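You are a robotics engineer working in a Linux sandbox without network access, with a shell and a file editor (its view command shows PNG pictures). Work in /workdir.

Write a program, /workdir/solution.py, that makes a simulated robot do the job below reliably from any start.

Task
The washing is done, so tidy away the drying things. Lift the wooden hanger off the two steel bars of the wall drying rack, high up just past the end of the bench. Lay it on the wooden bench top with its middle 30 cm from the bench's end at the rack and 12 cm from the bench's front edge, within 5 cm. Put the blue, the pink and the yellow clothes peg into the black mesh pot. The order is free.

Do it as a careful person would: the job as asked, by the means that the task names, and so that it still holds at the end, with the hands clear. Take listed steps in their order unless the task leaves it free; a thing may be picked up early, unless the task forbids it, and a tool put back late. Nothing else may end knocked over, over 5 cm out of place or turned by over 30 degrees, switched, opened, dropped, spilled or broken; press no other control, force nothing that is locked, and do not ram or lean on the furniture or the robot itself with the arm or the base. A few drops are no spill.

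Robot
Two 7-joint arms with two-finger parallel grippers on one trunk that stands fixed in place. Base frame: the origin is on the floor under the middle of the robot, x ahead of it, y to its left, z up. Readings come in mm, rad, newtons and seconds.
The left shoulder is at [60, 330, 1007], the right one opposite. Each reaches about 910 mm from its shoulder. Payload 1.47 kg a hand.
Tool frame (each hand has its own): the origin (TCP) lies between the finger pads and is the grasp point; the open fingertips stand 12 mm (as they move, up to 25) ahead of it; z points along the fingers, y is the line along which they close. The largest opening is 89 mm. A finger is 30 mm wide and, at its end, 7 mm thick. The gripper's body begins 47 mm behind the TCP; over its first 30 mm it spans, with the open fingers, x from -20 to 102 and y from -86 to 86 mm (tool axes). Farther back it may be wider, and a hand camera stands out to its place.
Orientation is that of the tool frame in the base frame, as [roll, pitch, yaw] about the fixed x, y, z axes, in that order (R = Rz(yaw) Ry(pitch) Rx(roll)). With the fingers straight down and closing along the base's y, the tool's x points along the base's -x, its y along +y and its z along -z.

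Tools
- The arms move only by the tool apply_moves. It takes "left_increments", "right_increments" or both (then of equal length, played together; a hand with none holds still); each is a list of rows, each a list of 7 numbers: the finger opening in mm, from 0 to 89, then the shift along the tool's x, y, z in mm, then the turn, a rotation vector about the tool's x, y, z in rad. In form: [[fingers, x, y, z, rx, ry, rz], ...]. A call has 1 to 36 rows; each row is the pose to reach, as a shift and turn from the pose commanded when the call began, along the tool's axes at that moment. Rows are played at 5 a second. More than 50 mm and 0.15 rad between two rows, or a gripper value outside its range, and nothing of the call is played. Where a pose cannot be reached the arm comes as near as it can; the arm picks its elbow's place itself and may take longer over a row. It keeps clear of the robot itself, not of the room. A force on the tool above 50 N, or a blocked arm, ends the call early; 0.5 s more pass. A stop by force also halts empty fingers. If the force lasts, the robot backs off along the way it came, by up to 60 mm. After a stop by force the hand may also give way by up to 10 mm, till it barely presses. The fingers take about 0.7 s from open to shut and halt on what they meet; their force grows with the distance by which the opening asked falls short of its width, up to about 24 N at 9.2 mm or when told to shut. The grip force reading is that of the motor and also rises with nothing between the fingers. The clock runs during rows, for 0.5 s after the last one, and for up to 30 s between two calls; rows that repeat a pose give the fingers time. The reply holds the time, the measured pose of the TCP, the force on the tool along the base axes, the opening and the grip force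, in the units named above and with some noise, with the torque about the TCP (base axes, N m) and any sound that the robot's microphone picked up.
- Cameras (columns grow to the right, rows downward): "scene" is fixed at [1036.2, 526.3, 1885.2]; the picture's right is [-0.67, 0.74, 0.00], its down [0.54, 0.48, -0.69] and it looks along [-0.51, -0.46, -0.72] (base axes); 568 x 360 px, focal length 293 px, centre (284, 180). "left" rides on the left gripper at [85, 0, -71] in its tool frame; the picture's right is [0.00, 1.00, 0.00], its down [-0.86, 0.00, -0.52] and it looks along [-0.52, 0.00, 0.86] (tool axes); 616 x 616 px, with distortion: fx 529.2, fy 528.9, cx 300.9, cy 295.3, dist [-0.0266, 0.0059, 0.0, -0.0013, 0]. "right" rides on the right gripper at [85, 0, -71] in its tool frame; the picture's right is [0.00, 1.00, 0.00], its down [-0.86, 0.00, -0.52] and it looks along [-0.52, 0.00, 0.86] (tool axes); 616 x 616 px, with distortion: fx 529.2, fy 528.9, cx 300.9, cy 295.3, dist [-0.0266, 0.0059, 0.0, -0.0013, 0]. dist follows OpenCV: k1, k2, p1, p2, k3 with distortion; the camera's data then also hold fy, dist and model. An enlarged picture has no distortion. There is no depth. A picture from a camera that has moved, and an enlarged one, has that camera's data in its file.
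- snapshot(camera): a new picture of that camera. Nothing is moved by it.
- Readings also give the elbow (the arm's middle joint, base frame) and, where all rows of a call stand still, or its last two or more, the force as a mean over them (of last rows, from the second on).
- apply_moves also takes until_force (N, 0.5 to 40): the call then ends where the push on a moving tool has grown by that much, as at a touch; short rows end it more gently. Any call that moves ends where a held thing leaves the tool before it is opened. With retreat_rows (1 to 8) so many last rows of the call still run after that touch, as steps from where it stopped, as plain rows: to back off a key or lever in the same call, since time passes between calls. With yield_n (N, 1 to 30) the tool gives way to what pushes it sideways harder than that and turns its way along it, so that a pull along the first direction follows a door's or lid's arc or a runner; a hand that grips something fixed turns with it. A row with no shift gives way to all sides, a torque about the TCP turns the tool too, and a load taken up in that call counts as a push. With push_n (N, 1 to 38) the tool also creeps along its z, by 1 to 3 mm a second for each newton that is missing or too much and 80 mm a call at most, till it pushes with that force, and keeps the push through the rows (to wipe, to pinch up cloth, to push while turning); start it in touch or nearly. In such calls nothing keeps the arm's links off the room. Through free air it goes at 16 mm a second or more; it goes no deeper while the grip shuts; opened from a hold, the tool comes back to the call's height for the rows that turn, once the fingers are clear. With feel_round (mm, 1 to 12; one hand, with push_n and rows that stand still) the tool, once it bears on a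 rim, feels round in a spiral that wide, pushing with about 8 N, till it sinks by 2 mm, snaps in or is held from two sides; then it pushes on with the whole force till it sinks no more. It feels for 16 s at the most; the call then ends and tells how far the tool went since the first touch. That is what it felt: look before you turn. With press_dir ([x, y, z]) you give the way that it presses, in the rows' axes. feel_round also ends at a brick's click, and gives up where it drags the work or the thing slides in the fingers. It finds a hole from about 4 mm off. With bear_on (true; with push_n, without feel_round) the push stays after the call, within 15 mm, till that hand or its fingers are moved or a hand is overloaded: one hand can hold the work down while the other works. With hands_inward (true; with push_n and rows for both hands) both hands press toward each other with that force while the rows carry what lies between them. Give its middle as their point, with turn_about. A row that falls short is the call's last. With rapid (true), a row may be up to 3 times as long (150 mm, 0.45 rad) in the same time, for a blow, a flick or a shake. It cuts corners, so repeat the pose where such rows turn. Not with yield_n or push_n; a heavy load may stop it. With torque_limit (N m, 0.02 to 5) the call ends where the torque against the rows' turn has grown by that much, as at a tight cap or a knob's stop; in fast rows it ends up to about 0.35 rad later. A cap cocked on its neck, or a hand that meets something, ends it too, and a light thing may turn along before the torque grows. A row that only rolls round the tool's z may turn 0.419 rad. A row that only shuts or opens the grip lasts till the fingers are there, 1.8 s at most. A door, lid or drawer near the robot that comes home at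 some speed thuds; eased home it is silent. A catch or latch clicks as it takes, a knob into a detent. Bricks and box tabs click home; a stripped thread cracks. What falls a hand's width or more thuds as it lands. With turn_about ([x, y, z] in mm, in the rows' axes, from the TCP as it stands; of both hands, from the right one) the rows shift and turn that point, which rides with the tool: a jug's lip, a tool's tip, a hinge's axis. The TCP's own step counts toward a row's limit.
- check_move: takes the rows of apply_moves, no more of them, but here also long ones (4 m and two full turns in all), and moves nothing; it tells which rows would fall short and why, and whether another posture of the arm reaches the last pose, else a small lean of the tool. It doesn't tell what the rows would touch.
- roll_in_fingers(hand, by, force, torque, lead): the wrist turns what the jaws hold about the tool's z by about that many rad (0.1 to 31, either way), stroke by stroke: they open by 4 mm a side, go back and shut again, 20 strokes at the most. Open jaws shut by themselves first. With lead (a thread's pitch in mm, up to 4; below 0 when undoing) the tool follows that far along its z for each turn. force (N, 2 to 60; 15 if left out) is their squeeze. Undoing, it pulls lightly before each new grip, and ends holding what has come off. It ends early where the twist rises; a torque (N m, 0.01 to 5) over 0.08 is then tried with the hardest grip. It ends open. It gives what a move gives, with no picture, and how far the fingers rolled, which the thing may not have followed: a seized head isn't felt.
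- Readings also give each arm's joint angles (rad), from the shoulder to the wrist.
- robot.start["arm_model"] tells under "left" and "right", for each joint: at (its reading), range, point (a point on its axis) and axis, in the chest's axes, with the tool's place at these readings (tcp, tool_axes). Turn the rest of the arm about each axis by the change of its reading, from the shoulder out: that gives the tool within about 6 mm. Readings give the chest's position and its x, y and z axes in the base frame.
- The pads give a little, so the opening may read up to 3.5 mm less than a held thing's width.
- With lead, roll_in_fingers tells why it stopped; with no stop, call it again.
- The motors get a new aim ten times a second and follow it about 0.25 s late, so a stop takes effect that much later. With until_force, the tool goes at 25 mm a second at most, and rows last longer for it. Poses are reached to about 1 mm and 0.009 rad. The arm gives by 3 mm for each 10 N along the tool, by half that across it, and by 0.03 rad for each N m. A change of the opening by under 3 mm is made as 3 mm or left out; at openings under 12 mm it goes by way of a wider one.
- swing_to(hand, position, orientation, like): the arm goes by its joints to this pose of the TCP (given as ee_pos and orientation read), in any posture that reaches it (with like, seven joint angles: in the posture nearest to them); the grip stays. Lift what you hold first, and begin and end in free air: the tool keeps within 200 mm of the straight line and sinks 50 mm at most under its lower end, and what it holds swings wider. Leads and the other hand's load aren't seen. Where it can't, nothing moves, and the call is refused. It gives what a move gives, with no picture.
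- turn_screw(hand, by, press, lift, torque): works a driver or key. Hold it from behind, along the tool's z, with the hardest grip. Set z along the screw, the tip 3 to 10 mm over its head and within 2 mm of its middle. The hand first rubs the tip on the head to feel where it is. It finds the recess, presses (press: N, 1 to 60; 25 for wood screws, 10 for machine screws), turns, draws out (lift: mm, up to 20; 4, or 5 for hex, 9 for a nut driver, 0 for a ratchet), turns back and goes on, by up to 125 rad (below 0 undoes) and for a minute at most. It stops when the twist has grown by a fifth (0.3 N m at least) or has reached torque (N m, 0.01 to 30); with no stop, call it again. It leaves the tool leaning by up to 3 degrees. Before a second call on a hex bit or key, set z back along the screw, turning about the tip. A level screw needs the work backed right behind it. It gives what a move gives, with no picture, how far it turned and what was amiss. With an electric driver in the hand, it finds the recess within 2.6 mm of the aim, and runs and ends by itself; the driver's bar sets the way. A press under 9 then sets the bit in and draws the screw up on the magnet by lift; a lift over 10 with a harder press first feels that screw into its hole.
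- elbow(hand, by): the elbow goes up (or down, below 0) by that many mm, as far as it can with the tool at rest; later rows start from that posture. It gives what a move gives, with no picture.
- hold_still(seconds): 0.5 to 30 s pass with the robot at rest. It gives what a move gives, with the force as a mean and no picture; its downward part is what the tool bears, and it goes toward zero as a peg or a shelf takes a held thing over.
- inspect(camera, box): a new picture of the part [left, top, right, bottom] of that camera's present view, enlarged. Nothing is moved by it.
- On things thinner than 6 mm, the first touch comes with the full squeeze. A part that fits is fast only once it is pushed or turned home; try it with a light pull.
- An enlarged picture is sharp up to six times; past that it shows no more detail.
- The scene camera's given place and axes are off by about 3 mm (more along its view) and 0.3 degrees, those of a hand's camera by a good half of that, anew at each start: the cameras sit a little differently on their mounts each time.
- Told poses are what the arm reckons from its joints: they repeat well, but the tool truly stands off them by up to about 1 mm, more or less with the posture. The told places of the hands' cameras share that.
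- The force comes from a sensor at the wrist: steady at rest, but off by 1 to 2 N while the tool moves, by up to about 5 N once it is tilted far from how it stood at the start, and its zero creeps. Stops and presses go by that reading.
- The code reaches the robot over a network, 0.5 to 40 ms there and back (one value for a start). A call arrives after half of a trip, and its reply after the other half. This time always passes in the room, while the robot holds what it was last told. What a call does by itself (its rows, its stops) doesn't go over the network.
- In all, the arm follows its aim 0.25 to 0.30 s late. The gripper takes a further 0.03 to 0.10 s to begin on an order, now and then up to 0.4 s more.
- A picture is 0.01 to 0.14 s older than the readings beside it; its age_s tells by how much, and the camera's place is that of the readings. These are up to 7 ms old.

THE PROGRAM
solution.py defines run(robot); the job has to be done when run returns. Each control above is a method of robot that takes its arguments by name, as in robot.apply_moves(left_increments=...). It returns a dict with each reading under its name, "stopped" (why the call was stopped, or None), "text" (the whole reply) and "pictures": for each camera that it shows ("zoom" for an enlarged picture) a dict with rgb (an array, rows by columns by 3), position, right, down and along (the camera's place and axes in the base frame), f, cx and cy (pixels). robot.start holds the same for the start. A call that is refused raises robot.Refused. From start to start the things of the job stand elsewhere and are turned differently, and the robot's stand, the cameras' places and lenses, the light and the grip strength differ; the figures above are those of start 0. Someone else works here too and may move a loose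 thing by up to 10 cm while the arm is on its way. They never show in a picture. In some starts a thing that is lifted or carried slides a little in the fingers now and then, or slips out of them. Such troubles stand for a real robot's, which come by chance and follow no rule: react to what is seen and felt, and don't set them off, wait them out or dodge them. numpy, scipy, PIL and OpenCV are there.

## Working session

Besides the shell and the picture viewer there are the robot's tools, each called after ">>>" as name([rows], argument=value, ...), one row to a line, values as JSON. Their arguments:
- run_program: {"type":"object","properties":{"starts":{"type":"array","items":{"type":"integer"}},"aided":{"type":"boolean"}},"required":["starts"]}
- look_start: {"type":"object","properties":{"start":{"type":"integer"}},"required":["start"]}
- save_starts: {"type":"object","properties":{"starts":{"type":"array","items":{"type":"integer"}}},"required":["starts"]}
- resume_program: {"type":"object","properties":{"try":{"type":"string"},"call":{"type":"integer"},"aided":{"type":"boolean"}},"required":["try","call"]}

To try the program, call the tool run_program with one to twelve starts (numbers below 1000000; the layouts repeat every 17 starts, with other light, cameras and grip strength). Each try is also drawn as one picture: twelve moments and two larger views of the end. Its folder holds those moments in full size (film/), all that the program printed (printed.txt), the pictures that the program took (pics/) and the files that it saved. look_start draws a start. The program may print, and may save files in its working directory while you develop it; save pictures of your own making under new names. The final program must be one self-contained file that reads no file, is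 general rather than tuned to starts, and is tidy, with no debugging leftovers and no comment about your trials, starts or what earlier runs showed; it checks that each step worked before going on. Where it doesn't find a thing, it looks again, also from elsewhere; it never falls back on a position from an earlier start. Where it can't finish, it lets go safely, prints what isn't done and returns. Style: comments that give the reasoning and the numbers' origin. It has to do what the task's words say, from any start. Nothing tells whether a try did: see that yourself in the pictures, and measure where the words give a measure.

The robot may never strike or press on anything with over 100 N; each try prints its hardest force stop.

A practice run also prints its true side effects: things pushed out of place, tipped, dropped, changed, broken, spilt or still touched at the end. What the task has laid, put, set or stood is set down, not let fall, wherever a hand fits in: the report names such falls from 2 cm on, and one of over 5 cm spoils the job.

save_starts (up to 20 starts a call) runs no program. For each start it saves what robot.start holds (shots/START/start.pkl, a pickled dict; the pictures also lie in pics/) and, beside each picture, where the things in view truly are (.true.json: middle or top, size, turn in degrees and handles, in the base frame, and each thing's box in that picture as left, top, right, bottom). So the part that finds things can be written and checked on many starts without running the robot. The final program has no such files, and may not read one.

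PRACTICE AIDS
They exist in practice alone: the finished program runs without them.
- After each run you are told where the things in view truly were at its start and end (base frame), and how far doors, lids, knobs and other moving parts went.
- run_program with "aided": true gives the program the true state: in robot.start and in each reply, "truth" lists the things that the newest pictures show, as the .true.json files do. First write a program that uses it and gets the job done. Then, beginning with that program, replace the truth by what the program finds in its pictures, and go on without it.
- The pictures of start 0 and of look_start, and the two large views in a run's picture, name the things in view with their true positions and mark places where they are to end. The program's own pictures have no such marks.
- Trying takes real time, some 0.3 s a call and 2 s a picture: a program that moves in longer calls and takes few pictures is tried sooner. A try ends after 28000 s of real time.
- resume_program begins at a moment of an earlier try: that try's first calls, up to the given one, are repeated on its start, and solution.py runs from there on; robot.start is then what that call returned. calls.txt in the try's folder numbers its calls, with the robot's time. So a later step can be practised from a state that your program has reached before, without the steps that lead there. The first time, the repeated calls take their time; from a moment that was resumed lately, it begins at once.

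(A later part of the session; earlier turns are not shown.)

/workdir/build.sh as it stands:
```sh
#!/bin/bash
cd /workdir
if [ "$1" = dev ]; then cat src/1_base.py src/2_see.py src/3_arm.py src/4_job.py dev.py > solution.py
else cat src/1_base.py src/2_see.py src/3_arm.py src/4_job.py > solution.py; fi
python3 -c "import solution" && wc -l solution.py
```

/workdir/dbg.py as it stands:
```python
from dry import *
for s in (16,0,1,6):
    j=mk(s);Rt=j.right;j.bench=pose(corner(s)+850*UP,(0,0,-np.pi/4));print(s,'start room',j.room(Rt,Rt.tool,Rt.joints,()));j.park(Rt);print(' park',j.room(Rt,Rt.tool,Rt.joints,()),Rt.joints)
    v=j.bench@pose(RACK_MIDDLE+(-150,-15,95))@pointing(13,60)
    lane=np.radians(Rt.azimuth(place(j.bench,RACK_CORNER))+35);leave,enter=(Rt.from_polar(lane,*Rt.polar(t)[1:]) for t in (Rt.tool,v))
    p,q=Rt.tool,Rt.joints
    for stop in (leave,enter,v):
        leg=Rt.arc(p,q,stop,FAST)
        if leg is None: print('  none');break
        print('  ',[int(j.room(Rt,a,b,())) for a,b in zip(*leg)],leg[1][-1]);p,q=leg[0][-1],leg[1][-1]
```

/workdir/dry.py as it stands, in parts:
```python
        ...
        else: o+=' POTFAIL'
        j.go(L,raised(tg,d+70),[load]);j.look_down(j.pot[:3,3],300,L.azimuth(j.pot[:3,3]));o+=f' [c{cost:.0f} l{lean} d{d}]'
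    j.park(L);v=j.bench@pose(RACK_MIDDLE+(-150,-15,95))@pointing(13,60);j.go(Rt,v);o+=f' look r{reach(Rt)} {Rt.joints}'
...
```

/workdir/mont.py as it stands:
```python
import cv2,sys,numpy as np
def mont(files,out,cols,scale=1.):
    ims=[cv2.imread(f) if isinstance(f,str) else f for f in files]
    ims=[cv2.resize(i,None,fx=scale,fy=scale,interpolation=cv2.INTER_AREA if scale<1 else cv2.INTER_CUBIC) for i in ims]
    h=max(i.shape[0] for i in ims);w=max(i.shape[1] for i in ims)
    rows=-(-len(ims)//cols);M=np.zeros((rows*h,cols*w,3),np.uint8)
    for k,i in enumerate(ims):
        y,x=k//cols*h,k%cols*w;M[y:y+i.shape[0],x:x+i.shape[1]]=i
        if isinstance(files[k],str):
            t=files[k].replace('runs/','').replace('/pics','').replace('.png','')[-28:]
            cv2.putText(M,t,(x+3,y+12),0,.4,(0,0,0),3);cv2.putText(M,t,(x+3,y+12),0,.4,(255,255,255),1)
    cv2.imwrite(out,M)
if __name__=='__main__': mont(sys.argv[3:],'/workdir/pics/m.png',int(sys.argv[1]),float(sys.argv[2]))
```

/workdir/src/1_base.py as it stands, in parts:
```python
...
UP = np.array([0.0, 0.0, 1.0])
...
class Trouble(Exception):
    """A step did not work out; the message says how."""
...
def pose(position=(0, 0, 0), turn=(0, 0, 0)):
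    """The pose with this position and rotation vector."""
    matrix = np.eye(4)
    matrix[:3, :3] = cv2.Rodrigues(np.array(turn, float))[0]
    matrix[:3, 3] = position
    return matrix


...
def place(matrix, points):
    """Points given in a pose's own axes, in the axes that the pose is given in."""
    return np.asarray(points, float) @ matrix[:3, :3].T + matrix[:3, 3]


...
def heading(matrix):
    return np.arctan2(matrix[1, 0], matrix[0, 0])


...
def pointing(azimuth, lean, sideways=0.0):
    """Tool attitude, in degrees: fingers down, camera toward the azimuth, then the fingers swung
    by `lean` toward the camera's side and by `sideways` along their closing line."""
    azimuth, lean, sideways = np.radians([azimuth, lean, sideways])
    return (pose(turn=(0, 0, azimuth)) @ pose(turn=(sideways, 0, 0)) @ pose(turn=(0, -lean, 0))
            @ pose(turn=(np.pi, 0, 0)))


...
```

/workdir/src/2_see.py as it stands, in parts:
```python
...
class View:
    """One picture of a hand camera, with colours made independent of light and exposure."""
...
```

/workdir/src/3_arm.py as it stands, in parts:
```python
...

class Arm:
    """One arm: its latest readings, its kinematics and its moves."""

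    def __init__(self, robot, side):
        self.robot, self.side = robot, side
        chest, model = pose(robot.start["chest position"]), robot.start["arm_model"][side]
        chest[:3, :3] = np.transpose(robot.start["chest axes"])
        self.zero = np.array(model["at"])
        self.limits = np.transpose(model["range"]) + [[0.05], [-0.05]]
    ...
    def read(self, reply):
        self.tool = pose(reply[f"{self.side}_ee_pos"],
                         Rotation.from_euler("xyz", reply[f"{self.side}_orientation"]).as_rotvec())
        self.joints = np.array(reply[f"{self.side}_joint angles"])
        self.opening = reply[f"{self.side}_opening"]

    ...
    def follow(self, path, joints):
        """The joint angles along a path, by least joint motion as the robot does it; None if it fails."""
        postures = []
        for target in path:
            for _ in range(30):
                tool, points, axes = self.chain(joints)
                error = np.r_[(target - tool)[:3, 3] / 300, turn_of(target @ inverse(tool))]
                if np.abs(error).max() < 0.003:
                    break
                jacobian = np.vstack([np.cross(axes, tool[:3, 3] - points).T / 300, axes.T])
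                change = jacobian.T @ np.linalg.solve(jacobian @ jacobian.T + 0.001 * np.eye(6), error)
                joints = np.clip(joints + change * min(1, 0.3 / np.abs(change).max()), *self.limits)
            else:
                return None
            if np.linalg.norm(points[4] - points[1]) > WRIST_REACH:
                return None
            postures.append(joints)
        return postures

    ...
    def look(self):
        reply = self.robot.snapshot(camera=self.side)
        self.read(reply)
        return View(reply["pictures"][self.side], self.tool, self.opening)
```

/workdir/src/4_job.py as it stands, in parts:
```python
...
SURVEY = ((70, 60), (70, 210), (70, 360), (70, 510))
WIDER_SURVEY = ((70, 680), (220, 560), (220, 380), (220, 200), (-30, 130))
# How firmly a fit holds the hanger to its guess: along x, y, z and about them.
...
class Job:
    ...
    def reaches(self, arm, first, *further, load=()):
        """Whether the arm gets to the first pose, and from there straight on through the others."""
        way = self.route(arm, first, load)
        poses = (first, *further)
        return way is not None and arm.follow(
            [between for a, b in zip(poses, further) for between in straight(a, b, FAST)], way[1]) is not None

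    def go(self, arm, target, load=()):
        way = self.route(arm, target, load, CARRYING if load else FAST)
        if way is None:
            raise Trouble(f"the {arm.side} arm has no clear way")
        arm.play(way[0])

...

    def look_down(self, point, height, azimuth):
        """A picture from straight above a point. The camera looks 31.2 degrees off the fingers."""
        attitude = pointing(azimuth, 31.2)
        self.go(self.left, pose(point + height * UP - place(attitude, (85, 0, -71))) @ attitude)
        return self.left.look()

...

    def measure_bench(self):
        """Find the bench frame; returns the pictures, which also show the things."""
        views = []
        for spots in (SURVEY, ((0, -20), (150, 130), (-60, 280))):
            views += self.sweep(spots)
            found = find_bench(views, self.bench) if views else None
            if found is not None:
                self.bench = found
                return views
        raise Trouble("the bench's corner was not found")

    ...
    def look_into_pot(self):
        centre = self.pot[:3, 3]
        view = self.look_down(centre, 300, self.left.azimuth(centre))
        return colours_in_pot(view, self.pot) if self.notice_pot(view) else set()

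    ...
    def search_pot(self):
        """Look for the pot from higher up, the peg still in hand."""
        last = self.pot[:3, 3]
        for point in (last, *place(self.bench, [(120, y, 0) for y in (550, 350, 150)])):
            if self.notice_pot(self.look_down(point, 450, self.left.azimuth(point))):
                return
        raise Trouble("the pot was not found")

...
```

```bash
cd /workdir && python3 - <<'E'
s=open('src/3_arm.py').read()
s=s.replace('''                change = jacobian.T @ np.linalg.solve(jacobian @ jacobian.T + 0.001 * np.eye(6), error)
''','''                change = least_motion(jacobian, error)
                free = (joints + change > self.limits[0]) & (joints + change < self.limits[1])
                if not free.all():
                    change = least_motion(jacobian * free, error)
''')
s=s.replace('''class Arm:''','''def least_motion(jacobian, error):
    return jacobian.T @ np.linalg.solve(jacobian @ jacobian.T + 0.001 * np.eye(6), error)


class Arm:''')
open('src/3_arm.py','w').write(s)
s=open('src/4_job.py').read()
a=s.index('    def look_down');b=s.index('    def measure_bench')
s=s[:a]+'''    def look_down(self, point, height):
        """A picture from straight above a point: square to the bench if the arm can, else from lower
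        down. The camera looks 31.2 degrees off the fingers."""
        arm = self.left
        for lower, azimuth in itertools.product((0, 70, 140), (np.degrees(heading(self.bench)), arm.azimuth(point))):
            attitude = pointing(azimuth, 31.2)
            viewpoint = pose(point + (height - lower) * UP - place(attitude, (85, 0, -71))) @ attitude
            if self.reaches(arm, viewpoint):
                self.go(arm, viewpoint)
                return arm.look()
        raise Trouble("a viewpoint is out of reach")

    def sweep(self, spots):
        """Pictures from over these spots of the bench, as far as the arm gets there."""
        views = []
        for spot in spots:
            try:
                views.append(self.look_down(place(self.bench, (*spot, 0)), 530))
            except self.failures as trouble:
                print(f"One picture fewer: {trouble}.")
        return views

'''+s[b:]
s=s.replace('''        centre = self.pot[:3, 3]
        view = self.look_down(centre, 300, self.left.azimuth(centre))
''','''        view = self.look_down(self.pot[:3, 3], 300)
''').replace("self.look_down(point, 450, self.left.azimuth(point))","self.look_down(point, 450)")
s=s.replace("((70, 680), (220, 560), (220, 380), (220, 200), (-30, 130))","((70, 660), (190, 500), (210, 350), (220, 200), (-30, 130))")
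open('src/4_job.py','w').write(s)
E
sed -i 's/,300,L.azimuth(j.pot\[:3,3\]))/,300)/' dry.py; python3 dbg.py | head -5; timeout 550 python3 dry.py $(seq 0 16)
```

```text
16 start room 15.46250148410374
 park 78.82144703853095 [-2.14  0.57  2.36  2.17 -0.39  1.42  0.37]
   [70, 66, 65, 65, 67, 76, 87, 102, 111, 111] [-1.66  0.42  2.69  2.18 -0.18  1.35  0.17]
   [110, 112, 112, 110, 107, 97, 86, 76, 65, 57, 55, 66, 83, 98, 110] [ 0.07  0.42  2.98  1.09 -2.23  2.6   0.66]
   [109, 107, 105, 102, 98, 90, 83, 79, 77, 76] [-0.5   0.46  2.88  1.13 -2.62  2.71  0.49]
 0 views4 [c0 l0 d34] [c0 l0 d34] [c0 l0 d34] look r622 [-0.63 -0.63  0.49  0.98 -0.14  1.76  0.39] grip c0.0 r638 room58 load40 lay [120. 300.  10.] 90 q6 0.25 views9 jump 0.19 0.25 t2
 1 views4 [c0 l10 d36] [c0 l10 d36] [c0 l10 d36] look r634 [-0.82 -0.54  0.7   0.83 -0.13  1.79  0.45] grip c0.9 r619 room43 load40 lay [120. 300.  10.] 90 q6 0.22 views9 jump 0.19 0.18 t3
 2 views4 [c0 l0 d34] [c0 l0 d34] [c1 l0 d44] look r622 [-0.63 -0.63  0.49  0.98 -0.14  1.76  0.39] grip c0.0 r638 room58 load40 lay [120. 300.  10.] 90 q6 0.25 views9 jump 0.20 0.25 t2
 3 views4 [c1 l20 d34] [c0 l20 d36] [c1 l20 d34] look r622 [-0.63 -0.63  0.49  0.98 -0.14  1.76  0.39] grip c0.0 r638 room58 load40 lay [120. 300.  10.] 66 q6 -0.35 views9 jump 0.19 0.55 t2
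 4 views4 [c0 l10 d36] [c1 l10 d42] [c0 l10 d36] look r622 [-0.63 -0.63  0.49  0.98 -0.14  1.76  0.39] grip c0.0 r638 room58 load40 lay [120. 300.  10.] 72 q6 -0.35 views9 jump 0.19 0.25 t2
 5 views4 [c0 l10 d36] [c4 l10 d44] [c0 l10 d36] look r634 [-0.82 -0.54  0.7   0.83 -0.13  1.79  0.45] grip c0.9 r619 room43 load40 lay [120. 300.  10.] 90 q6 0.22 views9 jump 0.19 0.18 t3
 6 views4 [c0 l10 d36] [c0 l10 d36] [c0 l10 d36] look r613 [-0.54 -0.7   0.34  1.07 -0.13  1.75  0.31] grip c0.0 r630 room58 load40 lay [120. 300.  10.] 90 q6 0.38 views9 jump 0.19 0.21 t2
 7 views4 [c0 l20 d36] [c0 l20 d36] [c0 l20 d36] look r613 [-0.54 -0.7   0.34  1.07 -0.13  1.75  0.31] grip c0.0 r630 room58 load40 lay [120. 300.  10.] 84 q6 0.26 views9 jump 0.19 0.21 t2
 8 views4 [c0 l30 d36] [c0 l30 d32] [c0 l30 d32] look r622 [-0.63 -0.63  0.49  0.98 -0.14  1.76  0.39] grip c0.0 r638 room58 load40 lay [120. 300.  10.] 90 q6 0.25 views9 jump 0.19 0.25 t2
 9 views4 [c0 l10 d36] [c0 l10 d36] [c1 l10 d42] look r613 [-0.54 -0.7   0.34  1.07 -0.13  1.75  0.31] grip c0.0 r630 room58 load40 lay [120. 300.  10.] 84 q6 0.26 views9 jump 0.26 0.21 t2
10 views4 [c0 l10 d36] [c0 l10 d36] [c1 l10 d38] look r622 [-0.63 -0.63  0.49  0.98 -0.14  1.76  0.39] grip c0.0 r638 room58 load40 lay [120. 300.  10.] 72 q6 -0.35 views9 jump 0.19 0.25 t2
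11 views4 [c0 l10 d36] [c0 l10 d36] [c0 l10 d36] look r622 [-0.64 -0.63  0.5   0.98 -0.14  1.76  0.39] grip c0.0 r638 room58 load40 lay [120. 300.  10.] 78 q6 -0.08 views9 jump 0.19 0.57 t2
12 views4 [c0 l0 d34] [c0 l0 d34] [c1 l0 d44] look r622 [-0.63 -0.63  0.5   0.98 -0.14  1.76  0.39] grip c0.0 r638 room58 load40 lay [120. 300.  10.] 90 q6 0.25 views9 jump 0.19 0.25 t2
13 views4 [c0 l0 d34] [c0 l0 d34] [c0 l0 d34] look r613 [-0.54 -0.7   0.34  1.07 -0.13  1.75  0.31] grip c0.0 r630 room58 load40 lay [120. 300.  10.] 90 q6 0.38 views9 jump 0.19 0.21 t2
14 views4 [c0 l0 d34] [c0 l0 d34] [c1 l0 d44] look r613 [-0.54 -0.7   0.34  1.07 -0.13  1.75  0.31] grip c0.0 r630 room58 load40 lay [120. 300.  10.] 90 q6 0.38 views9 jump 0.19 0.21 t2
15 views4 [c0 l0 d34] [c1 l10 d42] [c0 l0 d34] look r622 [-0.64 -0.63  0.49  0.98 -0.14  1.76  0.39] grip c0.0 r638 room58 load40 lay [120. 300.  10.] 90 q6 0.25 views9 jump 0.19 0.25 t2
16 views4 [c0 l10 d36] [c1 l10 d42] [c0 l10 d36] look r607 [-0.5   0.46  2.88  1.13 -2.62  2.71  0.49] grip c0.0 r631 room5 load40 lay [120. 300.  10.] 90 q6 1.10 views9 jump 0.19 0.36 t2
```

```bash
cd /workdir && ./build.sh dev
```

```text
1142 solution.py
```

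>>> run_program(starts=[0,16], aided=true)

```text
start 0: the program crashed; ended at 10 s after 3 calls; force stops 0; side effects: none; picture: runs/008_start0/film.png
truly, at the start (base frame, mm): clothes peg middle [563.0, 161.0, 855.0], turned -148.0 degrees; pen pot middle [663.0, 332.0, 899.0], turned 151.0 degrees; clothes peg middle [593.0, 233.0, 855.0], turned -39.0 degrees; clothes peg middle [540.0, 65.0, 855.0], turned -41.0 degrees; wooden hanger middle [397.0, -345.0, 1444.0], turned -45.0 degrees; folding bench right end top [576.0, 131.0, 850.0], turned -135.0 degrees; press heat dial middle [638.0, -239.0, 920.0], turned to 0.0 degrees (shut 0.0, open 210.0); press plug middle [822.0, -511.0, 1000.0], turned -135.0 degrees; press cord middle [795.0, -481.0, 883.0]
truly, at the end (base frame, mm): clothes peg middle [563.0, 161.0, 855.0], turned -148.0 degrees; pen pot middle [663.0, 332.0, 899.0], turned 151.0 degrees; clothes peg middle [593.0, 233.0, 855.0], turned -39.0 degrees; clothes peg middle [540.0, 65.0, 855.0], turned -41.0 degrees; wooden hanger middle [397.0, -345.0, 1444.0], turned -45.0 degrees; folding bench right end top [576.0, 131.0, 850.0], turned -135.0 degrees; press heat dial middle [638.0, -239.0, 920.0], turned to 0.0 degrees (shut 0.0, open 210.0); press plug middle [822.0, -511.0, 1000.0], turned -135.0 degrees; press cord middle [795.0, -481.0, 883.0]
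truly, parts that move: press heat dial turns from 0 (shut) to 210 (open) degrees: 0 at the start, 0 to 0 on the way, 0 at the end
Traceback (most recent call last):
  File "solution.py", line 1142, in run
    _SPY=_Spy(robot);_run(_SPY)
                     ~~~~^^^^^^
  File "solution.py", line 1081, in run
    job.work()
    ~~~~~~~~^^
  File "solution.py", line 1050, in work
    self.survey(self.measure_bench())
                ~~~~~~~~~~~~~~~~~~^^
  File "solution.py", line 715, in measure_bench
    views += self.sweep(spots)
             ~~~~~~~~~~^^^^^^^
  File "solution.py", line 706, in sweep
    views.append(self.look_down(place(self.bench, (*spot, 0)), 530))
                 ~~~~~~~~~~~~~~^^^^^^^^^^^^^^^^^^^^^^^^^^^^^^^^^^^^
  File "solution.py", line 698, in look_down
    return arm.look()
           ~~~~~~~~^^
  File "solution.py", line 583, in look
    self.read(reply)
    ~~~~~~~~~^^^^^^^
  File "solution.py", line 475, in read
    self.tool = pose(reply[f"{self.side}_ee_pos"],
                     ~~~~~^^^^^^^^^^^^^^^^^^^^^^^
KeyError: 'left_ee_pos'

start 16: the program crashed; ended at 7 s after 3 calls; force stops 0; side effects: none; picture: runs/008_start16/film.png
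truly, at the start (base frame, mm): clothes peg middle [553.0, 156.0, 855.0], turned -56.0 degrees; pen pot middle [727.0, 314.0, 899.0], turned -164.0 degrees; clothes peg middle [576.0, -81.0, 855.0], turned 129.0 degrees; clothes peg middle [490.0, -50.0, 855.0], turned 143.0 degrees; wooden hanger middle [397.0, -416.0, 1444.0], turned -45.0 degrees; folding bench right end top [576.0, 60.0, 850.0], turned -135.0 degrees; press heat dial middle [638.0, -310.0, 920.0], turned to 0.0 degrees (shut 0.0, open 210.0); press head middle [902.0, -237.0, 1138.0], turned to 61.9 degrees (shut 0.0, open 62.0); linen press middle [877.0, -212.0, 915.0], turned -135.0 degrees
truly, at the end (base frame, mm): clothes peg middle [553.0, 156.0, 855.0], turned -56.0 degrees; pen pot middle [727.0, 314.0, 899.0], turned -164.0 degrees; clothes peg middle [576.0, -81.0, 855.0], turned 129.0 degrees; clothes peg middle [490.0, -50.0, 855.0], turned 143.0 degrees; wooden hanger middle [397.0, -416.0, 1444.0], turned -45.0 degrees; folding bench right end top [576.0, 60.0, 850.0], turned -135.0 degrees; press heat dial middle [638.0, -310.0, 920.0], turned to 0.0 degrees (shut 0.0, open 210.0); press head middle [902.0, -237.0, 1138.0], turned to 61.9 degrees (shut 0.0, open 62.0); linen press middle [877.0, -212.0, 915.0], turned -135.0 degrees
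truly, parts that move: press heat dial turns from 0 (shut) to 210 (open) degrees: 0 at the start, 0 to 0 on the way, 0 at the end; press head turns from 0 (shut) to 62 (open) degrees: 61.9 at the start, 61.9 to 61.9 on the way, 61.9 at the end
Traceback (most recent call last):
  File "solution.py", line 1142, in run
    _SPY=_Spy(robot);_run(_SPY)
                     ~~~~^^^^^^
  File "solution.py", line 1081, in run
    job.work()
    ~~~~~~~~^^
  File "solution.py", line 1050, in work
    self.survey(self.measure_bench())
                ~~~~~~~~~~~~~~~~~~^^
  File "solution.py", line 715, in measure_bench
    views += self.sweep(spots)
             ~~~~~~~~~~^^^^^^^
  File "solution.py", line 706, in sweep
    views.append(self.look_down(place(self.bench, (*spot, 0)), 530))
                 ~~~~~~~~~~~~~~^^^^^^^^^^^^^^^^^^^^^^^^^^^^^^^^^^^^
  File "solution.py", line 698, in look_down
    return arm.look()
           ~~~~~~~~^^
  File "solution.py", line 583, in look
    self.read(reply)
    ~~~~~~~~~^^^^^^^
  File "solution.py", line 475, in read
    self.tool = pose(reply[f"{self.side}_ee_pos"],
                     ~~~~~^^^^^^^^^^^^^^^^^^^^^^^
KeyError: 'left_ee_pos'
```

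```bash
cd /workdir && python3 - <<'E'
s=open('src/3_arm.py').read()
s=s.replace('''        reply = self.robot.snapshot(camera=self.side)
        self.read(reply)
        return View(reply["pictures"][self.side], self.tool, self.opening)''','''        return View(self.robot.snapshot(camera=self.side)["pictures"][self.side], self.tool, self.opening)''')
open('src/3_arm.py','w').write(s)
E
./build.sh dev; wc -l src/*
```

```text
1140 solution.py
  156 src/1_base.py
  277 src/2_see.py
  151 src/3_arm.py
  498 src/4_job.py
 1082 total
```

>>> run_program(starts=[0,16], aided=true)

```text
start 0: the program ran to its end; ended at 189 s after 94 calls; force stops 0; side effects: none; picture: runs/009_start0/film.png
truly, at the start (base frame, mm): clothes peg middle [563.0, 161.0, 855.0], turned -148.0 degrees; pen pot middle [663.0, 332.0, 899.0], turned 151.0 degrees; clothes peg middle [593.0, 233.0, 855.0], turned -39.0 degrees; clothes peg middle [540.0, 65.0, 855.0], turned -41.0 degrees; wooden hanger middle [397.0, -345.0, 1444.0], turned -45.0 degrees; folding bench right end top [576.0, 131.0, 850.0], turned -135.0 degrees; press heat dial middle [638.0, -239.0, 920.0], turned to 0.0 degrees (shut 0.0, open 210.0); press plug middle [822.0, -511.0, 1000.0], turned -135.0 degrees; press cord middle [795.0, -481.0, 883.0]
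truly, at the end (base frame, mm): clothes peg middle [660.0, 331.0, 859.0], turned -166.0 degrees; pen pot middle [663.0, 332.0, 899.0], turned 151.0 degrees; clothes peg middle [662.0, 333.0, 881.0], turned -6.0 degrees; clothes peg middle [658.0, 327.0, 870.0], turned -5.0 degrees; wooden hanger middle [573.0, 126.0, 856.0], turned 45.0 degrees; folding bench right end top [576.0, 131.0, 850.0], turned -135.0 degrees; press heat dial middle [638.0, -239.0, 920.0], turned to 0.0 degrees (shut 0.0, open 210.0); press plug middle [822.0, -511.0, 1000.0], turned -135.0 degrees
truly, parts that move: press heat dial turns from 0 (shut) to 210 (open) degrees: 0 at the start, 0 to 0 on the way, 0 at the end; press head turns from 0 (shut) to 62 (open) degrees: 61.9 at the start, 61.9 to 61.9 on the way, 61.9 at the end; brushes drawer slides from 0 (shut) to 336 (open) mm: 0 at the start, 0 to 0 on the way, 0 at the end
Done: the pegs are in the pot, and the hanger lies 7 mm from its goal.

start 16: the program ran to its end; ended at 369 s after 179 calls; force stops 0; side effects: pressed on airer with the arm or base; picture: runs/009_start16/film.png
truly, at the start (base frame, mm): clothes peg middle [553.0, 156.0, 855.0], turned -56.0 degrees; pen pot middle [727.0, 314.0, 899.0], turned -164.0 degrees; clothes peg middle [576.0, -81.0, 855.0], turned 129.0 degrees; clothes peg middle [490.0, -50.0, 855.0], turned 143.0 degrees; wooden hanger middle [397.0, -416.0, 1444.0], turned -45.0 degrees; folding bench right end top [576.0, 60.0, 850.0], turned -135.0 degrees; press heat dial middle [638.0, -310.0, 920.0], turned to 0.0 degrees (shut 0.0, open 210.0); press head middle [902.0, -237.0, 1138.0], turned to 61.9 degrees (shut 0.0, open 62.0); linen press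 middle [877.0, -212.0, 915.0], turned -135.0 degrees
truly, at the end (base frame, mm): clothes peg middle [553.0, 156.0, 855.0], turned -56.0 degrees; pen pot middle [727.0, 314.0, 899.0], turned -164.0 degrees; clothes peg middle [732.0, 312.0, 859.0], turned 170.0 degrees; clothes peg middle [729.0, 319.0, 870.0], turned 178.0 degrees; wooden hanger middle [397.0, -416.0, 1444.0], turned -45.0 degrees; folding bench right end top [576.0, 60.0, 850.0], turned -135.0 degrees; press heat dial middle [638.0, -310.0, 920.0], turned to 0.0 degrees (shut 0.0, open 210.0)
truly, parts that move: press heat dial turns from 0 (shut) to 210 (open) degrees: 0 at the start, 0 to 0 on the way, 0 at the end; press head turns from 0 (shut) to 62 (open) degrees: 61.9 at the start, 61.9 to 61.9 on the way, 61.9 at the end; brushes drawer slides from 0 (shut) to 336 (open) mm: 0 at the start, 0 to 0 on the way, 0 at the end; softener drawer slides from 0 (shut) to 336 (open) mm: 0 at the start, 0 to 0 on the way, 0 at the end
The blue peg: it is no longer where it was seen.
The blue peg: it is no longer where it was seen.
The blue peg: it is no longer where it was seen.
The blue peg: it is no longer where it was seen.
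The blue peg: it is no longer where it was seen.
The blue peg: it is no longer where it was seen.
The hanger: the right arm was stopped: stopped in row 22 (right hand): the arm was blocked (forearm on something outside); the commanded pose is now the measured one.
The hanger: the right arm was stopped: stopped in row 23 (right hand): the arm was blocked (forearm on something outside); the commanded pose is now the measured one.
The hanger: the right arm was stopped: stopped in row 23 (right hand): the arm was blocked (forearm on something outside); the commanded pose is now the measured one.
The hanger: the right arm was stopped: stopped in row 23 (right hand): the arm was blocked (forearm on something outside); the commanded pose is now the measured one.
The hanger: the right arm was stopped: stopped in row 22 (right hand): the arm was blocked (forearm on something outside); the commanded pose is now the measured one.
The hanger: the right arm was stopped: stopped in row 22 (right hand): the arm was blocked (forearm on something outside); the commanded pose is now the measured one.
Not done: the blue peg is not in the pot; the hanger does not lie at its place.
```

```bash
cd /workdir && cut -c1-210 runs/009_start0/log.txt | grep -v "^      \[.* l n\|snap"
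```

```text
   bench_corner (0.61, [275.7   0.  850. ] rot[  0.   0. -45.])  (1.3s)
   bench_corner (0.63, [274.6  -1.1 850. ] rot[  0.    0.  -45.2])  (0.3s)
>> survey
      [10] t22.7 r n24 [ 430.5 -330.3 1058.1] op88.8 F[0.2, 0.0, 0.0] q[-0.51, -0.408, 0.417, 2.14, 0.162, 1.382, 0.632] 
      [11] t25.2 r n10 [ 430.4 -329.9 1044.6] op88.8 F[0.1, 0.1, 0.1] q[-0.358, -0.387, 0.298, 2.183, 0.115, 1.333, -0.106] 
   find_pot (0.26, [637.8 290.5 850. ] rot[  0.    0.  -45.2])   TRUE pen pot [663.0, 332.0, 899.0] yaw151.0 tilt0 err[-25.2 -41.5 -49. ] (0.1s)
   find_pot (0.74, [664.6 332.1 850. ] rot[  0.    0.  -45.2])   TRUE pen pot [663.0, 332.0, 899.0] yaw151.0 tilt0 err[  1.6   0.1 -49. ] (0.1s)
   find_pot (0.88, [664.5 332.9 850. ] rot[  0.    0.  -45.2])   TRUE pen pot [663.0, 332.0, 899.0] yaw151.0 tilt0 err[  1.5   0.9 -49. ] (0.1s)
   find_peg blue Peg [564.6 160.1 850. ] rot[   0.    0. -148.] flat   TRUE clothes peg [563.0, 161.0, 855.0] yaw-148.0 tilt0 err[ 1.6 -0.9 -5. ] (0.0s)
   find_peg yellow Peg [541.   65.1 850. ] rot[  0.   0. -41.] flat   TRUE clothes peg [540.0, 65.0, 855.0] yaw-41.0 tilt0 err[ 1.   0.1 -5. ] (0.0s)
   find_pot (0.26, [637.8 290.5 850. ] rot[  0.    0.  -45.2])   TRUE pen pot [663.0, 332.0, 899.0] yaw151.0 tilt0 err[-25.2 -41.5 -49. ] (0.1s)
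   find_peg blue Peg [564.3 160.4 850. ] rot[   0.    0. -148.] flat   TRUE clothes peg [563.0, 161.0, 855.0] yaw-148.0 tilt0 err[ 1.3 -0.6 -5. ] (0.1s)
   find_peg pink Peg [594.2 232.5 850. ] rot[  0.   0. -38.] flat   TRUE clothes peg [593.0, 233.0, 855.0] yaw-39.0 tilt0 err[ 1.2 -0.5 -5. ] (0.0s)
   find_peg yellow Peg [541.   64.9 850. ] rot[  0.   0. -41.] flat   TRUE clothes peg [540.0, 65.0, 855.0] yaw-41.0 tilt0 err[ 1.  -0.1 -5. ] (0.0s)
   find_pot (0.74, [664.6 332.1 850. ] rot[  0.    0.  -45.2])   TRUE pen pot [663.0, 332.0, 899.0] yaw151.0 tilt0 err[  1.6   0.1 -49. ] (0.1s)
   find_peg blue Peg [564.5 161.4 850. ] rot[   0.    0. -149.] flat   TRUE clothes peg [563.0, 161.0, 855.0] yaw-148.0 tilt0 err[ 1.5  0.4 -5. ] (0.0s)
   find_peg pink Peg [594.4 232.8 850. ] rot[  0.   0. -38.] flat   TRUE clothes peg [593.0, 233.0, 855.0] yaw-39.0 tilt0 err[ 1.4 -0.2 -5. ] (0.0s)
   find_peg yellow Peg [541.3  66.3 850. ] rot[  0.   0. -42.] flat   TRUE clothes peg [540.0, 65.0, 855.0] yaw-41.0 tilt0 err[ 1.3  1.3 -5. ] (0.0s)
   find_pot (0.88, [664.5 332.9 850. ] rot[  0.    0.  -45.2])   TRUE pen pot [663.0, 332.0, 899.0] yaw151.0 tilt0 err[  1.5   0.9 -49. ] (0.1s)
   find_peg blue Peg [565.3 163.1 850. ] rot[   0.    0. -148.] flat   TRUE clothes peg [563.0, 161.0, 855.0] yaw-148.0 tilt0 err[ 2.3  2.1 -5. ] (0.1s)
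   find_peg pink Peg [594.4 234.  850. ] rot[  0.   0. -39.] flat   TRUE clothes peg [593.0, 233.0, 855.0] yaw-39.0 tilt0 err[ 1.4  1.  -5. ] (0.0s)
   find_peg yellow Peg [540.8  68.1 850. ] rot[  0.   0. -42.] flat   TRUE clothes peg [540.0, 65.0, 855.0] yaw-41.0 tilt0 err[ 0.8  3.1 -5. ] (0.0s)
>> put_away blue
   choose_grip blue ([ 0. -0. 27.] rot[180.   0. 180.], 44.00)  (0.2s)
   find_peg blue Peg [564.4 161.7 850. ] rot[   0.    0. -149.] flat   TRUE clothes peg [563.0, 161.0, 855.0] yaw-148.0 tilt0 err[ 1.4  0.7 -5. ] (0.0s)
   find_peg pink Peg [593.7 232.  850. ] rot[  0.   0. -39.] flat   TRUE clothes peg [593.0, 233.0, 855.0] yaw-39.0 tilt0 err[ 0.7 -1.  -5. ] (0.0s)
   find_peg yellow Peg [543.6  70.  850. ] rot[  0.   0. -50.] flat   TRUE clothes peg [540.0, 65.0, 855.0] yaw-41.0 tilt0 err[ 3.6  5.  -5. ] (0.0s)
   find_peg blue Peg [564.3 161.8 850. ] rot[   0.    0. -148.] flat   TRUE clothes peg [563.0, 161.0, 855.0] yaw-148.0 tilt0 err[ 1.3  0.8 -5. ] (0.0s)
   find_peg pink Peg [595.7 229.3 850. ] rot[  0.   0. -38.] flat   TRUE clothes peg [593.0, 233.0, 855.0] yaw-39.0 tilt0 err[ 2.7 -3.7 -5. ] (0.1s)
>> drop_in_pot blue
   peg_in_hand blue Peg [-0.  -0.2 27.3] rot[-180.     0.4 -179.9] flat   TRUE clothes peg [664.0, 333.0, 1023.0] yaw-180.0 tilt1 err[ 1.6 -0.  -5.2] (0.0s)
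   find_pot (0.73, [664.  332.4 850. ] rot[  0.    0.  -45.2])   TRUE pen pot [663.0, 332.0, 899.0] yaw151.0 tilt0 err[  1.    0.4 -49. ] (0.3s)
   peg_in_hand blue Peg [-0.  -0.2 27.3] rot[-180.     0.4 -179.9] flat   TRUE clothes peg [664.0, 332.0, 974.0] yaw180.0 tilt1 err[ 0.9  0.8 -5.7] (0.0s)
   find_pot (0.66, [663.7 331.8 850. ] rot[  0.    0.  -45.2])   TRUE pen pot [663.0, 332.0, 899.0] yaw151.0 tilt0 err[  0.7  -0.2 -49. ] (0.3s)
   find_pot (0.81, [663.3 332.2 850. ] rot[  0.    0.  -45.2])   TRUE clothes peg [661.0, 331.0, 859.0] yaw-167.0 tilt0 err[ 2.3  1.2 -9. ] (0.3s)
   colours_in_pot {'blue'}  (0.0s)
>> put_away yellow
   choose_grip yellow ([ 0.  0. 27.] rot[180.   0.   0.], 44.00)  (0.2s)
   find_peg yellow Peg [540.7  64.3 850. ] rot[  0.   0. -42.] flat   TRUE clothes peg [540.0, 65.0, 855.0] yaw-41.0 tilt0 err[ 0.7 -0.7 -5. ] (0.1s)
   find_peg yellow Peg [540.2  64.2 850. ] rot[  0.   0. -42.] flat   TRUE clothes peg [540.0, 65.0, 855.0] yaw-41.0 tilt0 err[ 0.2 -0.8 -5. ] (0.0s)
>> drop_in_pot yellow
   peg_in_hand yellow Peg [ 0.6 -0.8 26.7] rot[179.9   0.    0.1] flat   TRUE clothes peg [662.0, 333.0, 1023.0] yaw0.0 tilt0 err[ 0.6  0.6 -6.2] (0.0s)
   find_pot (0.71, [664.1 332.1 850. ] rot[  0.    0.  -45.2])   TRUE clothes peg [661.0, 331.0, 859.0] yaw-167.0 tilt0 err[ 3.1  1.1 -9. ] (0.1s)
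   peg_in_hand yellow Peg [ 0.6 -0.8 26.7] rot[179.9   0.    0.1] flat   TRUE clothes peg [662.0, 332.0, 974.0] yaw1.0 tilt0 err[ 0.9  0.5 -6.3] (0.0s)
   find_pot (0.66, [664.4 332.1 850. ] rot[  0.    0.  -45.2])   TRUE clothes peg [661.0, 331.0, 859.0] yaw-167.0 tilt0 err[ 3.4  1.1 -9. ] (0.3s)
   find_pot (0.76, [663.3 331.5 850. ] rot[  0.    0.  -45.2])   TRUE clothes peg [660.0, 331.0, 859.0] yaw-165.0 tilt0 err[ 3.3  0.5 -9. ] (0.2s)
   colours_in_pot {'blue', 'yellow'}  (0.0s)
>> put_away pink
   choose_grip pink ([ 0.  0. 27.] rot[180.   0.   0.], 44.00)  (0.2s)
   find_pot (0.27, [662.9 328.1 850. ] rot[  0.    0.  -45.2])   TRUE clothes peg [660.0, 331.0, 859.0] yaw-165.0 tilt0 err[ 2.9 -2.9 -9. ] (0.3s)
   find_peg pink Peg [594.3 231.9 850. ] rot[  0.   0. -39.] flat   TRUE clothes peg [593.0, 233.0, 855.0] yaw-39.0 tilt0 err[ 1.3 -1.1 -5. ] (0.0s)
   find_peg pink Peg [593.3 231.4 850. ] rot[  0.   0. -40.] flat   TRUE clothes peg [593.0, 233.0, 855.0] yaw-39.0 tilt0 err[ 0.3 -1.6 -5. ] (0.1s)
>> drop_in_pot pink
   peg_in_hand pink Peg [ 1.6 -1.5 27.4] rot[179.9  -0.   -0.2] flat   TRUE clothes peg [663.0, 332.0, 1024.0] yaw0.0 tilt0 err[ 1.2  1.7 -5.8] (0.0s)
   find_pot (0.70, [663.9 332.5 850. ] rot[  0.    0.  -45.2])   TRUE clothes peg [660.0, 331.0, 859.0] yaw-165.0 tilt0 err[ 3.9  1.5 -9. ] (0.3s)
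   peg_in_hand pink Peg [ 1.6  1.5 27.4] rot[179.9   0.    2.8] flat   TRUE clothes peg [662.0, 332.0, 974.0] yaw0.0 tilt0 err[ 1.7 -1.5 -5.9] (0.0s)
   find_pot (0.67, [664.4 332.1 850. ] rot[  0.    0.  -45.2])   TRUE clothes peg [660.0, 331.0, 859.0] yaw-165.0 tilt0 err[ 4.4  1.1 -9. ] (0.3s)
   find_pot (0.76, [663.4 331.4 850. ] rot[  0.    0.  -45.2])   TRUE clothes peg [660.0, 331.0, 859.0] yaw-166.0 tilt0 err[ 3.4  0.4 -9. ] (0.3s)
   colours_in_pot {'pink', 'yellow'}  (0.0s)
>> move_hanger
      [67] t135.6 r n24 [ 171.3  -95.1 1441.2] op88.8 F[0.1, 0.4, 0.1] q[0.609, -0.642, 0.454, 1.347, -0.307, 1.752, 0.478] 
      [68] t138.9 r n14 [ 283.8 -260.  1539.8] op88.8 F[0.1, 0.0, 0.2] q[-0.023, -0.421, 0.592, 0.946, -0.73, 1.901, 0.668] 
   fit_hanger (1.00, [ 397.1 -344.4 1444. ] rot[-11.3   1.  -45.1])   TRUE wooden hanger [397.0, -345.0, 1444.0] yaw-45.0 tilt10 err[ 0.1  0.6 -0. ] (0.0s)
   find_hanger (1.00, [ 397.1 -344.4 1444. ] rot[-11.3   1.  -45.1])   TRUE wooden hanger [397.0, -345.0, 1444.0] yaw-45.0 tilt10 err[ 0.1  0.6 -0. ] (0.2s)
   choose_grip hanger ([-73.5 -19.4  14.8] rot[180. -54.  27.], 54)  (0.2s)
      [70] t141.1 r n6 [ 334.5 -303.  1503.3] op54.1 F[0.0, -0.2, 0.2] q[0.14, -0.379, 0.286, 0.998, -0.55, 1.864, 0.332] 
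   fit_hanger (1.00, [ 396.7 -344.4 1444.7] rot[-10.    1.2 -44.9])   TRUE wooden hanger [397.0, -345.0, 1444.0] yaw-45.0 tilt10 err[-0.3  0.6  0.7] (0.0s)
   find_hanger (1.00, [ 396.7 -344.4 1444.7] rot[-10.    1.2 -44.9])   TRUE wooden hanger [397.0, -345.0, 1444.0] yaw-45.0 tilt10 err[-0.3  0.6  0.7] (0.1s)
   fit_hanger (1.00, [ 396.9 -344.4 1444.1] rot[-10.8   0.8 -45.1])   TRUE wooden hanger [397.0, -345.0, 1444.0] yaw-45.0 tilt10 err[-0.1  0.6  0.1] (0.0s)
      [72] t142.8 r n3 [ 333.5 -304.6 1488.4] op54.1 F[0.0, 0.0, 0.2] q[0.171, -0.466, 0.232, 1.154, -0.517, 1.789, 0.354] 
      [73] t144.7 r n3 [ 333.1 -303.7 1462.9] op54.1 F[-0.1, -0.1, 0.2] q[0.236, -0.559, 0.192, 1.333, -0.524, 1.723, 0.407] 
      [74] t146.6 r n5 [ 333.1 -303.8 1463.2] op29.7 F[0.0, 0.0, 0.0] q[0.236, -0.559, 0.192, 1.332, -0.525, 1.723, 0.407] 
      [75] t148.8 r n8 [ 333.7 -304.3 1503.1] op29.7 F[-0.1, -0.2, -0.6] q[0.18, -0.393, 0.258, 1.019, -0.555, 1.854, 0.34] 
   fit_hanger (1.00, [ 397.6 -344.1 1484.3] rot[-10.9   0.4 -45.4])   TRUE wooden hanger [398.0, -345.0, 1483.0] yaw-45.0 tilt10 err[-0.4  0.9  1.3] (0.0s)
   hanger_in_hand [32.5 15.7 68.7] rot[147.6 -45.4  41.3]   TRUE wooden hanger [398.0, -345.0, 1483.0] yaw-45.0 tilt10 err[-0.4  0.9  1.3] (0.0s)
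   laying_pose [534.7  58.5 875.3] rot[-179.5  -53.7   72. ]  (0.5s)
      [77] t154.8 r n24 [ 287.2   -1.9 1321. ] op29.7 F[-0.5, 0.0, -0.2] q[0.773, -0.635, 0.136, 1.899, 0.038, 1.119, -0.059] 
      [78] t159.6 r n21 [ 535.4   56.7 1010.8] op29.0 F[-0.1, 0.0, -0.5] q[1.112, 0.134, -0.564, 2.046, 1.354, 0.618, -1.712] 
   fit_hanger (0.76, [572.1 123.2 985.4] rot[ 0.3 11.5 45.1])   TRUE wooden hanger [572.0, 123.0, 983.0] yaw45.0 tilt11 err[0.1 0.2 2.4] (0.0s)
   hanger_in_hand [23.9 14.7 74.9] rot[140.3 -55.   51.1]   TRUE wooden hanger [572.0, 123.0, 983.0] yaw45.0 tilt11 err[0.1 0.2 2.4] (0.0s)
   laying_pose [532.4  56.2 876.1] rot[168.5 -63.2  81.7]  (0.4s)
      [81] t161.9 r n5 [ 531.4   56.5 1010.8] op29.0 F[-0.2, 0.0, -0.5] q[1.093, 0.103, -0.534, 2.124, 1.752, 0.604, -2.155] 
>> set_down
      [82] t168.2 r n6 [532.8  56.5 876.1] op29.0 F[0.3, -0.1, 0.7] q[1.075, 0.414, -0.571, 2.15, 2.122, 0.838, -2.498] stopped in row 6 (right hand): the force on the tool changed by as much as was asked; the 
      [83] t170.0 r n5 [532.9  56.5 876.3] op45.2 F[0.2, -0.1, 1.1] q[1.075, 0.414, -0.571, 2.15, 2.124, 0.838, -2.498] 
      [84] t171.1 r n3 [532.9  56.  910.8] op45.2 F[0.0, 0.0, 0.1] q[1.089, 0.325, -0.578, 2.154, 2.042, 0.775, -2.428] 
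      [85] t172.7 r n5 [ 532.4   56.1 1010.6] op45.2 F[-0.1, -0.1, -0.3] q[1.119, 0.108, -0.567, 2.122, 1.759, 0.616, -2.157] 
>> survey
      [86] t177.3 r n20 [ 429.8 -329.7 1044.7] op45.2 F[0.0, -0.3, -0.1] q[0.36, -0.396, -0.297, 2.189, -0.119, 1.33, 0.108] 
   find_pot (0.26, [517.3 -12.7 850. ] rot[  0.    0.  -45.2])   TRUE wooden hanger [573.0, 126.0, 856.0] yaw45.0 tilt0 err[ -55.7 -138.7   -6. ] (0.3s)
   find_pot (0.32, [639.1 290.3 850. ] rot[  0.    0.  -45.2])   TRUE clothes peg [658.0, 327.0, 870.0] yaw-5.0 tilt0 err[-18.9 -36.7 -20. ] (0.1s)
   find_pot (0.65, [664.6 331.8 850. ] rot[  0.    0.  -45.2])   TRUE clothes peg [660.0, 331.0, 859.0] yaw-166.0 tilt0 err[ 4.6  0.8 -9. ] (0.1s)
   find_pot (0.84, [664.8 333.2 850. ] rot[  0.    0.  -45.2])   TRUE clothes peg [662.0, 333.0, 881.0] yaw-6.0 tilt0 err[  2.8   0.2 -31. ] (0.1s)
   find_pot (0.26, [517.3 -12.7 850. ] rot[  0.    0.  -45.2])   TRUE wooden hanger [573.0, 126.0, 856.0] yaw45.0 tilt0 err[ -55.7 -138.7   -6. ] (0.1s)
   find_pot (0.32, [639.1 290.3 850. ] rot[  0.    0.  -45.2])   TRUE clothes peg [658.0, 327.0, 870.0] yaw-5.0 tilt0 err[-18.9 -36.7 -20. ] (0.1s)
   find_pot (0.65, [664.6 331.8 850. ] rot[  0.    0.  -45.2])   TRUE clothes peg [660.0, 331.0, 859.0] yaw-166.0 tilt0 err[ 4.6  0.8 -9. ] (0.1s)
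   find_pot (0.84, [664.8 333.2 850. ] rot[  0.    0.  -45.2])   TRUE clothes peg [662.0, 333.0, 881.0] yaw-6.0 tilt0 err[  2.8   0.2 -31. ] (0.1s)
   fit_hanger (0.99, [574.4 125.3 855.5] rot[-0.1 -0.  44.5])   TRUE wooden hanger [573.0, 126.0, 856.0] yaw45.0 tilt0 err[ 1.4 -0.7 -0.5] (0.0s)
   find_hanger (0.99, [574.4 125.3 855.5] rot[-0.1 -0.  44.5])   TRUE wooden hanger [573.0, 126.0, 856.0] yaw45.0 tilt0 err[ 1.4 -0.7 -0.5] (0.3s)
   fit_hanger (0.95, [574.5 126.3 855.6] rot[-0.1 -0.1 44.5])   TRUE wooden hanger [573.0, 126.0, 856.0] yaw45.0 tilt0 err[ 1.5  0.3 -0.4] (0.0s)
   find_hanger (0.95, [574.5 126.3 855.6] rot[-0.1 -0.1 44.5])   TRUE wooden hanger [573.0, 126.0, 856.0] yaw45.0 tilt0 err[ 1.5  0.3 -0.4] (0.3s)
   fit_hanger (0.83, [574.8 127.2 855.6] rot[-0.  -0.  44.5])   TRUE wooden hanger [573.0, 126.0, 856.0] yaw45.0 tilt0 err[ 1.8  1.2 -0.4] (0.0s)
   find_hanger (0.83, [574.8 127.2 855.6] rot[-0.  -0.  44.5])   TRUE wooden hanger [573.0, 126.0, 856.0] yaw45.0 tilt0 err[ 1.8  1.2 -0.4] (0.3s)
   fit_hanger (0.79, [574.3 129.2 855.5] rot[-0.  -0.2 44.5])   TRUE wooden hanger [573.0, 126.0, 856.0] yaw45.0 tilt0 err[ 1.3  3.2 -0.5] (0.0s)
   find_hanger (0.79, [574.3 129.2 855.5] rot[-0.  -0.2 44.5])   TRUE wooden hanger [573.0, 126.0, 856.0] yaw45.0 tilt0 err[ 1.3  3.2 -0.5] (0.3s)
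   fit_hanger (0.87, [574.9 127.4 855.4] rot[-0.6  1.5 44.3])   TRUE wooden hanger [573.0, 126.0, 856.0] yaw45.0 tilt0 err[ 1.9  1.4 -0.6] (0.0s)
Done: the pegs are in the pot, and the hanger lies 7 mm from its goal.
```

```bash
cd /workdir && grep -n "" runs/009_start16/log.txt | sed -n '18,26p' | cut -c1-200; grep -n " r n" runs/009_start16/log.txt | head -6 | cut -c1-220; python3 mont.py 3 0.6 runs/009_start16/pics/011_left.png runs/009_start16/film/*.png 2>/dev/null; ls runs/009_start16/pics | head -24 | tr '\n' ' '
```

```text
18:   find_peg pink Peg [576.1 -80.2 850. ] rot[  0.   0. 129.] flat   TRUE clothes peg [576.0, -81.0, 855.0] yaw129.0 tilt0 err[ 0.1  0.8 -5. ] (0.0s)
19:   find_peg yellow Peg [489.8 -49.6 850. ] rot[  0.   0. 143.] flat   TRUE clothes peg [490.0, -50.0, 855.0] yaw143.0 tilt0 err[-0.2  0.4 -5. ] (0.0s)
20:   find_peg blue Peg [552.3 155.1 850. ] rot[  0.   0. -56.] flat   TRUE clothes peg [553.0, 156.0, 855.0] yaw-56.0 tilt0 err[-0.7 -0.9 -5. ] (0.0s)
21:   find_peg pink Peg [576.8 -80.6 850. ] rot[  0.   0. 129.] flat   TRUE clothes peg [576.0, -81.0, 855.0] yaw129.0 tilt0 err[ 0.8  0.4 -5. ] (0.0s)
22:   find_peg yellow Peg [490.8 -49.9 850. ] rot[  0.   0. 143.] flat   TRUE clothes peg [490.0, -50.0, 855.0] yaw143.0 tilt0 err[ 0.8  0.1 -5. ] (0.0s)
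23:   find_pot (0.73, [725.8 313.  850. ] rot[  0.   0. -45.])   TRUE pen pot [727.0, 314.0, 899.0] yaw-164.0 tilt0 err[ -1.2  -1.  -49. ] (0.1s)
24:   find_peg blue Peg [553.4 155.2 850. ] rot[  0.   0. -56.] flat   TRUE clothes peg [553.0, 156.0, 855.0] yaw-56.0 tilt0 err[ 0.4 -0.8 -5. ] (0.0s)
25:   find_peg pink Peg [577.6 -81.2 850. ] rot[  0.   0. 129.] flat   TRUE clothes peg [576.0, -81.0, 855.0] yaw129.0 tilt0 err[ 1.6 -0.2 -5. ] (0.0s)
26:   find_peg yellow Peg [492.5 -50.6 850. ] rot[  0.   0. 143.] flat   TRUE clothes peg [490.0, -50.0, 855.0] yaw143.0 tilt0 err[ 2.5 -0.6 -5. ] (0.0s)
13:      [10] t20.2 r n24 [ 460.2 -330.4 1057.5] op88.7 F[-0.1, -0.2, -0.2] q[-1.888, 0.576, 2.175, 2.033, -0.469, 1.473, -0.365] 
14:      [11] t22.8 r n10 [ 429.5 -329.8 1045.3] op88.7 F[-0.1, 0.1, -0.1] q[-2.126, 0.583, 2.354, 2.168, -0.403, 1.421, 0.377] 
222:      [109] t198.7 r n24 [ 221.8 -112.6 1376.1] op88.7 F[0.2, 0.7, -0.1] q[-1.265, 0.682, 3.065, 1.607, -0.838, 1.944, 0.855] stopped in row 22 (right hand): the arm was blocked (forearm on something outside); the co
225:      [110] t203.9 r n23 [ 429.7 -330.  1045.8] op88.7 F[0.4, 0.5, -0.3] q[-1.634, 0.984, 2.182, 2.112, -0.757, 1.702, 0.724] 
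244:      [121] t229.7 r n24 [ 217.2 -115.  1380. ] op88.7 F[0.2, 0.9, -0.2] q[-1.178, 0.686, 3.06, 1.595, -0.887, 1.993, 0.883] stopped in row 23 (right hand): the arm was blocked (forearm on something outside); the co
247:      [122] t235.0 r n23 [ 429.8 -329.7 1044.8] op88.7 F[-0.1, 0.7, -0.2] q[-1.574, 1.054, 2.183, 2.105, -0.806, 1.754, 0.768] 
000_left.json 000_left.png 000_right.json 000_right.png 000_scene.json 000_scene.png 004_left.json 004_left.png 006_left.json 006_left.png 009_left.json 009_left.png 011_left.json 011_left.png 017_left.json 017_left.png 019_left.json 019_left.png 022_left.json 022_left.png 024_left.json 024_left.png 026_left.json 026_left.png 
```

```bash
cd /workdir && sed -n '31,40p' runs/009_start16/log.txt | cut -c1-200; ls runs/009_start16/film; ls runs/009_start16/pics/*.png | sed -n '8p'; python3 mont.py 2 0.8 runs/009_start16/pics/017_left.png runs/009_start16/pics/011_left.png
```

```text
      [12] t27.9 l n12 [ 553.8  155.6 1012.3] op43.6 F[0.1, -0.1, 0.1] q[0.778, 0.176, -0.482, 1.717, 0.087, 1.271, -0.702] 
      [13] snap left
The blue peg: it is no longer where it was seen.
>> survey
      [14] t31.9 l n14 [ 342.2  -53.4 1274.7] op43.6 F[0.2, -0.4, -0.1] q[1.031, -0.298, -0.035, 1.669, -0.129, 1.237, 0.218] 
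      [15] snap left
      [16] t33.9 l n7 [ 448.5   51.6 1274.7] op43.6 F[0.0, -0.2, -0.2] q[1.0, -0.304, -0.325, 1.651, -0.033, 1.244, -0.12] 
      [17] snap left
      [18] t36.0 l n7 [ 554.5  158.8 1275.9] op43.6 F[-0.1, -0.3, -0.4] q[0.897, -0.113, -0.616, 1.445, 0.199, 1.311, -0.524] 
      [19] snap left
00_0s.png
01_20s.png
02_49s.png
03_69s.png
04_91s.png
05_111s.png
06_145s.png
07_176s.png
08_209s.png
09_248s.png
10_320s.png
11_369s.png
runs/009_start16/pics/017_left.png
```

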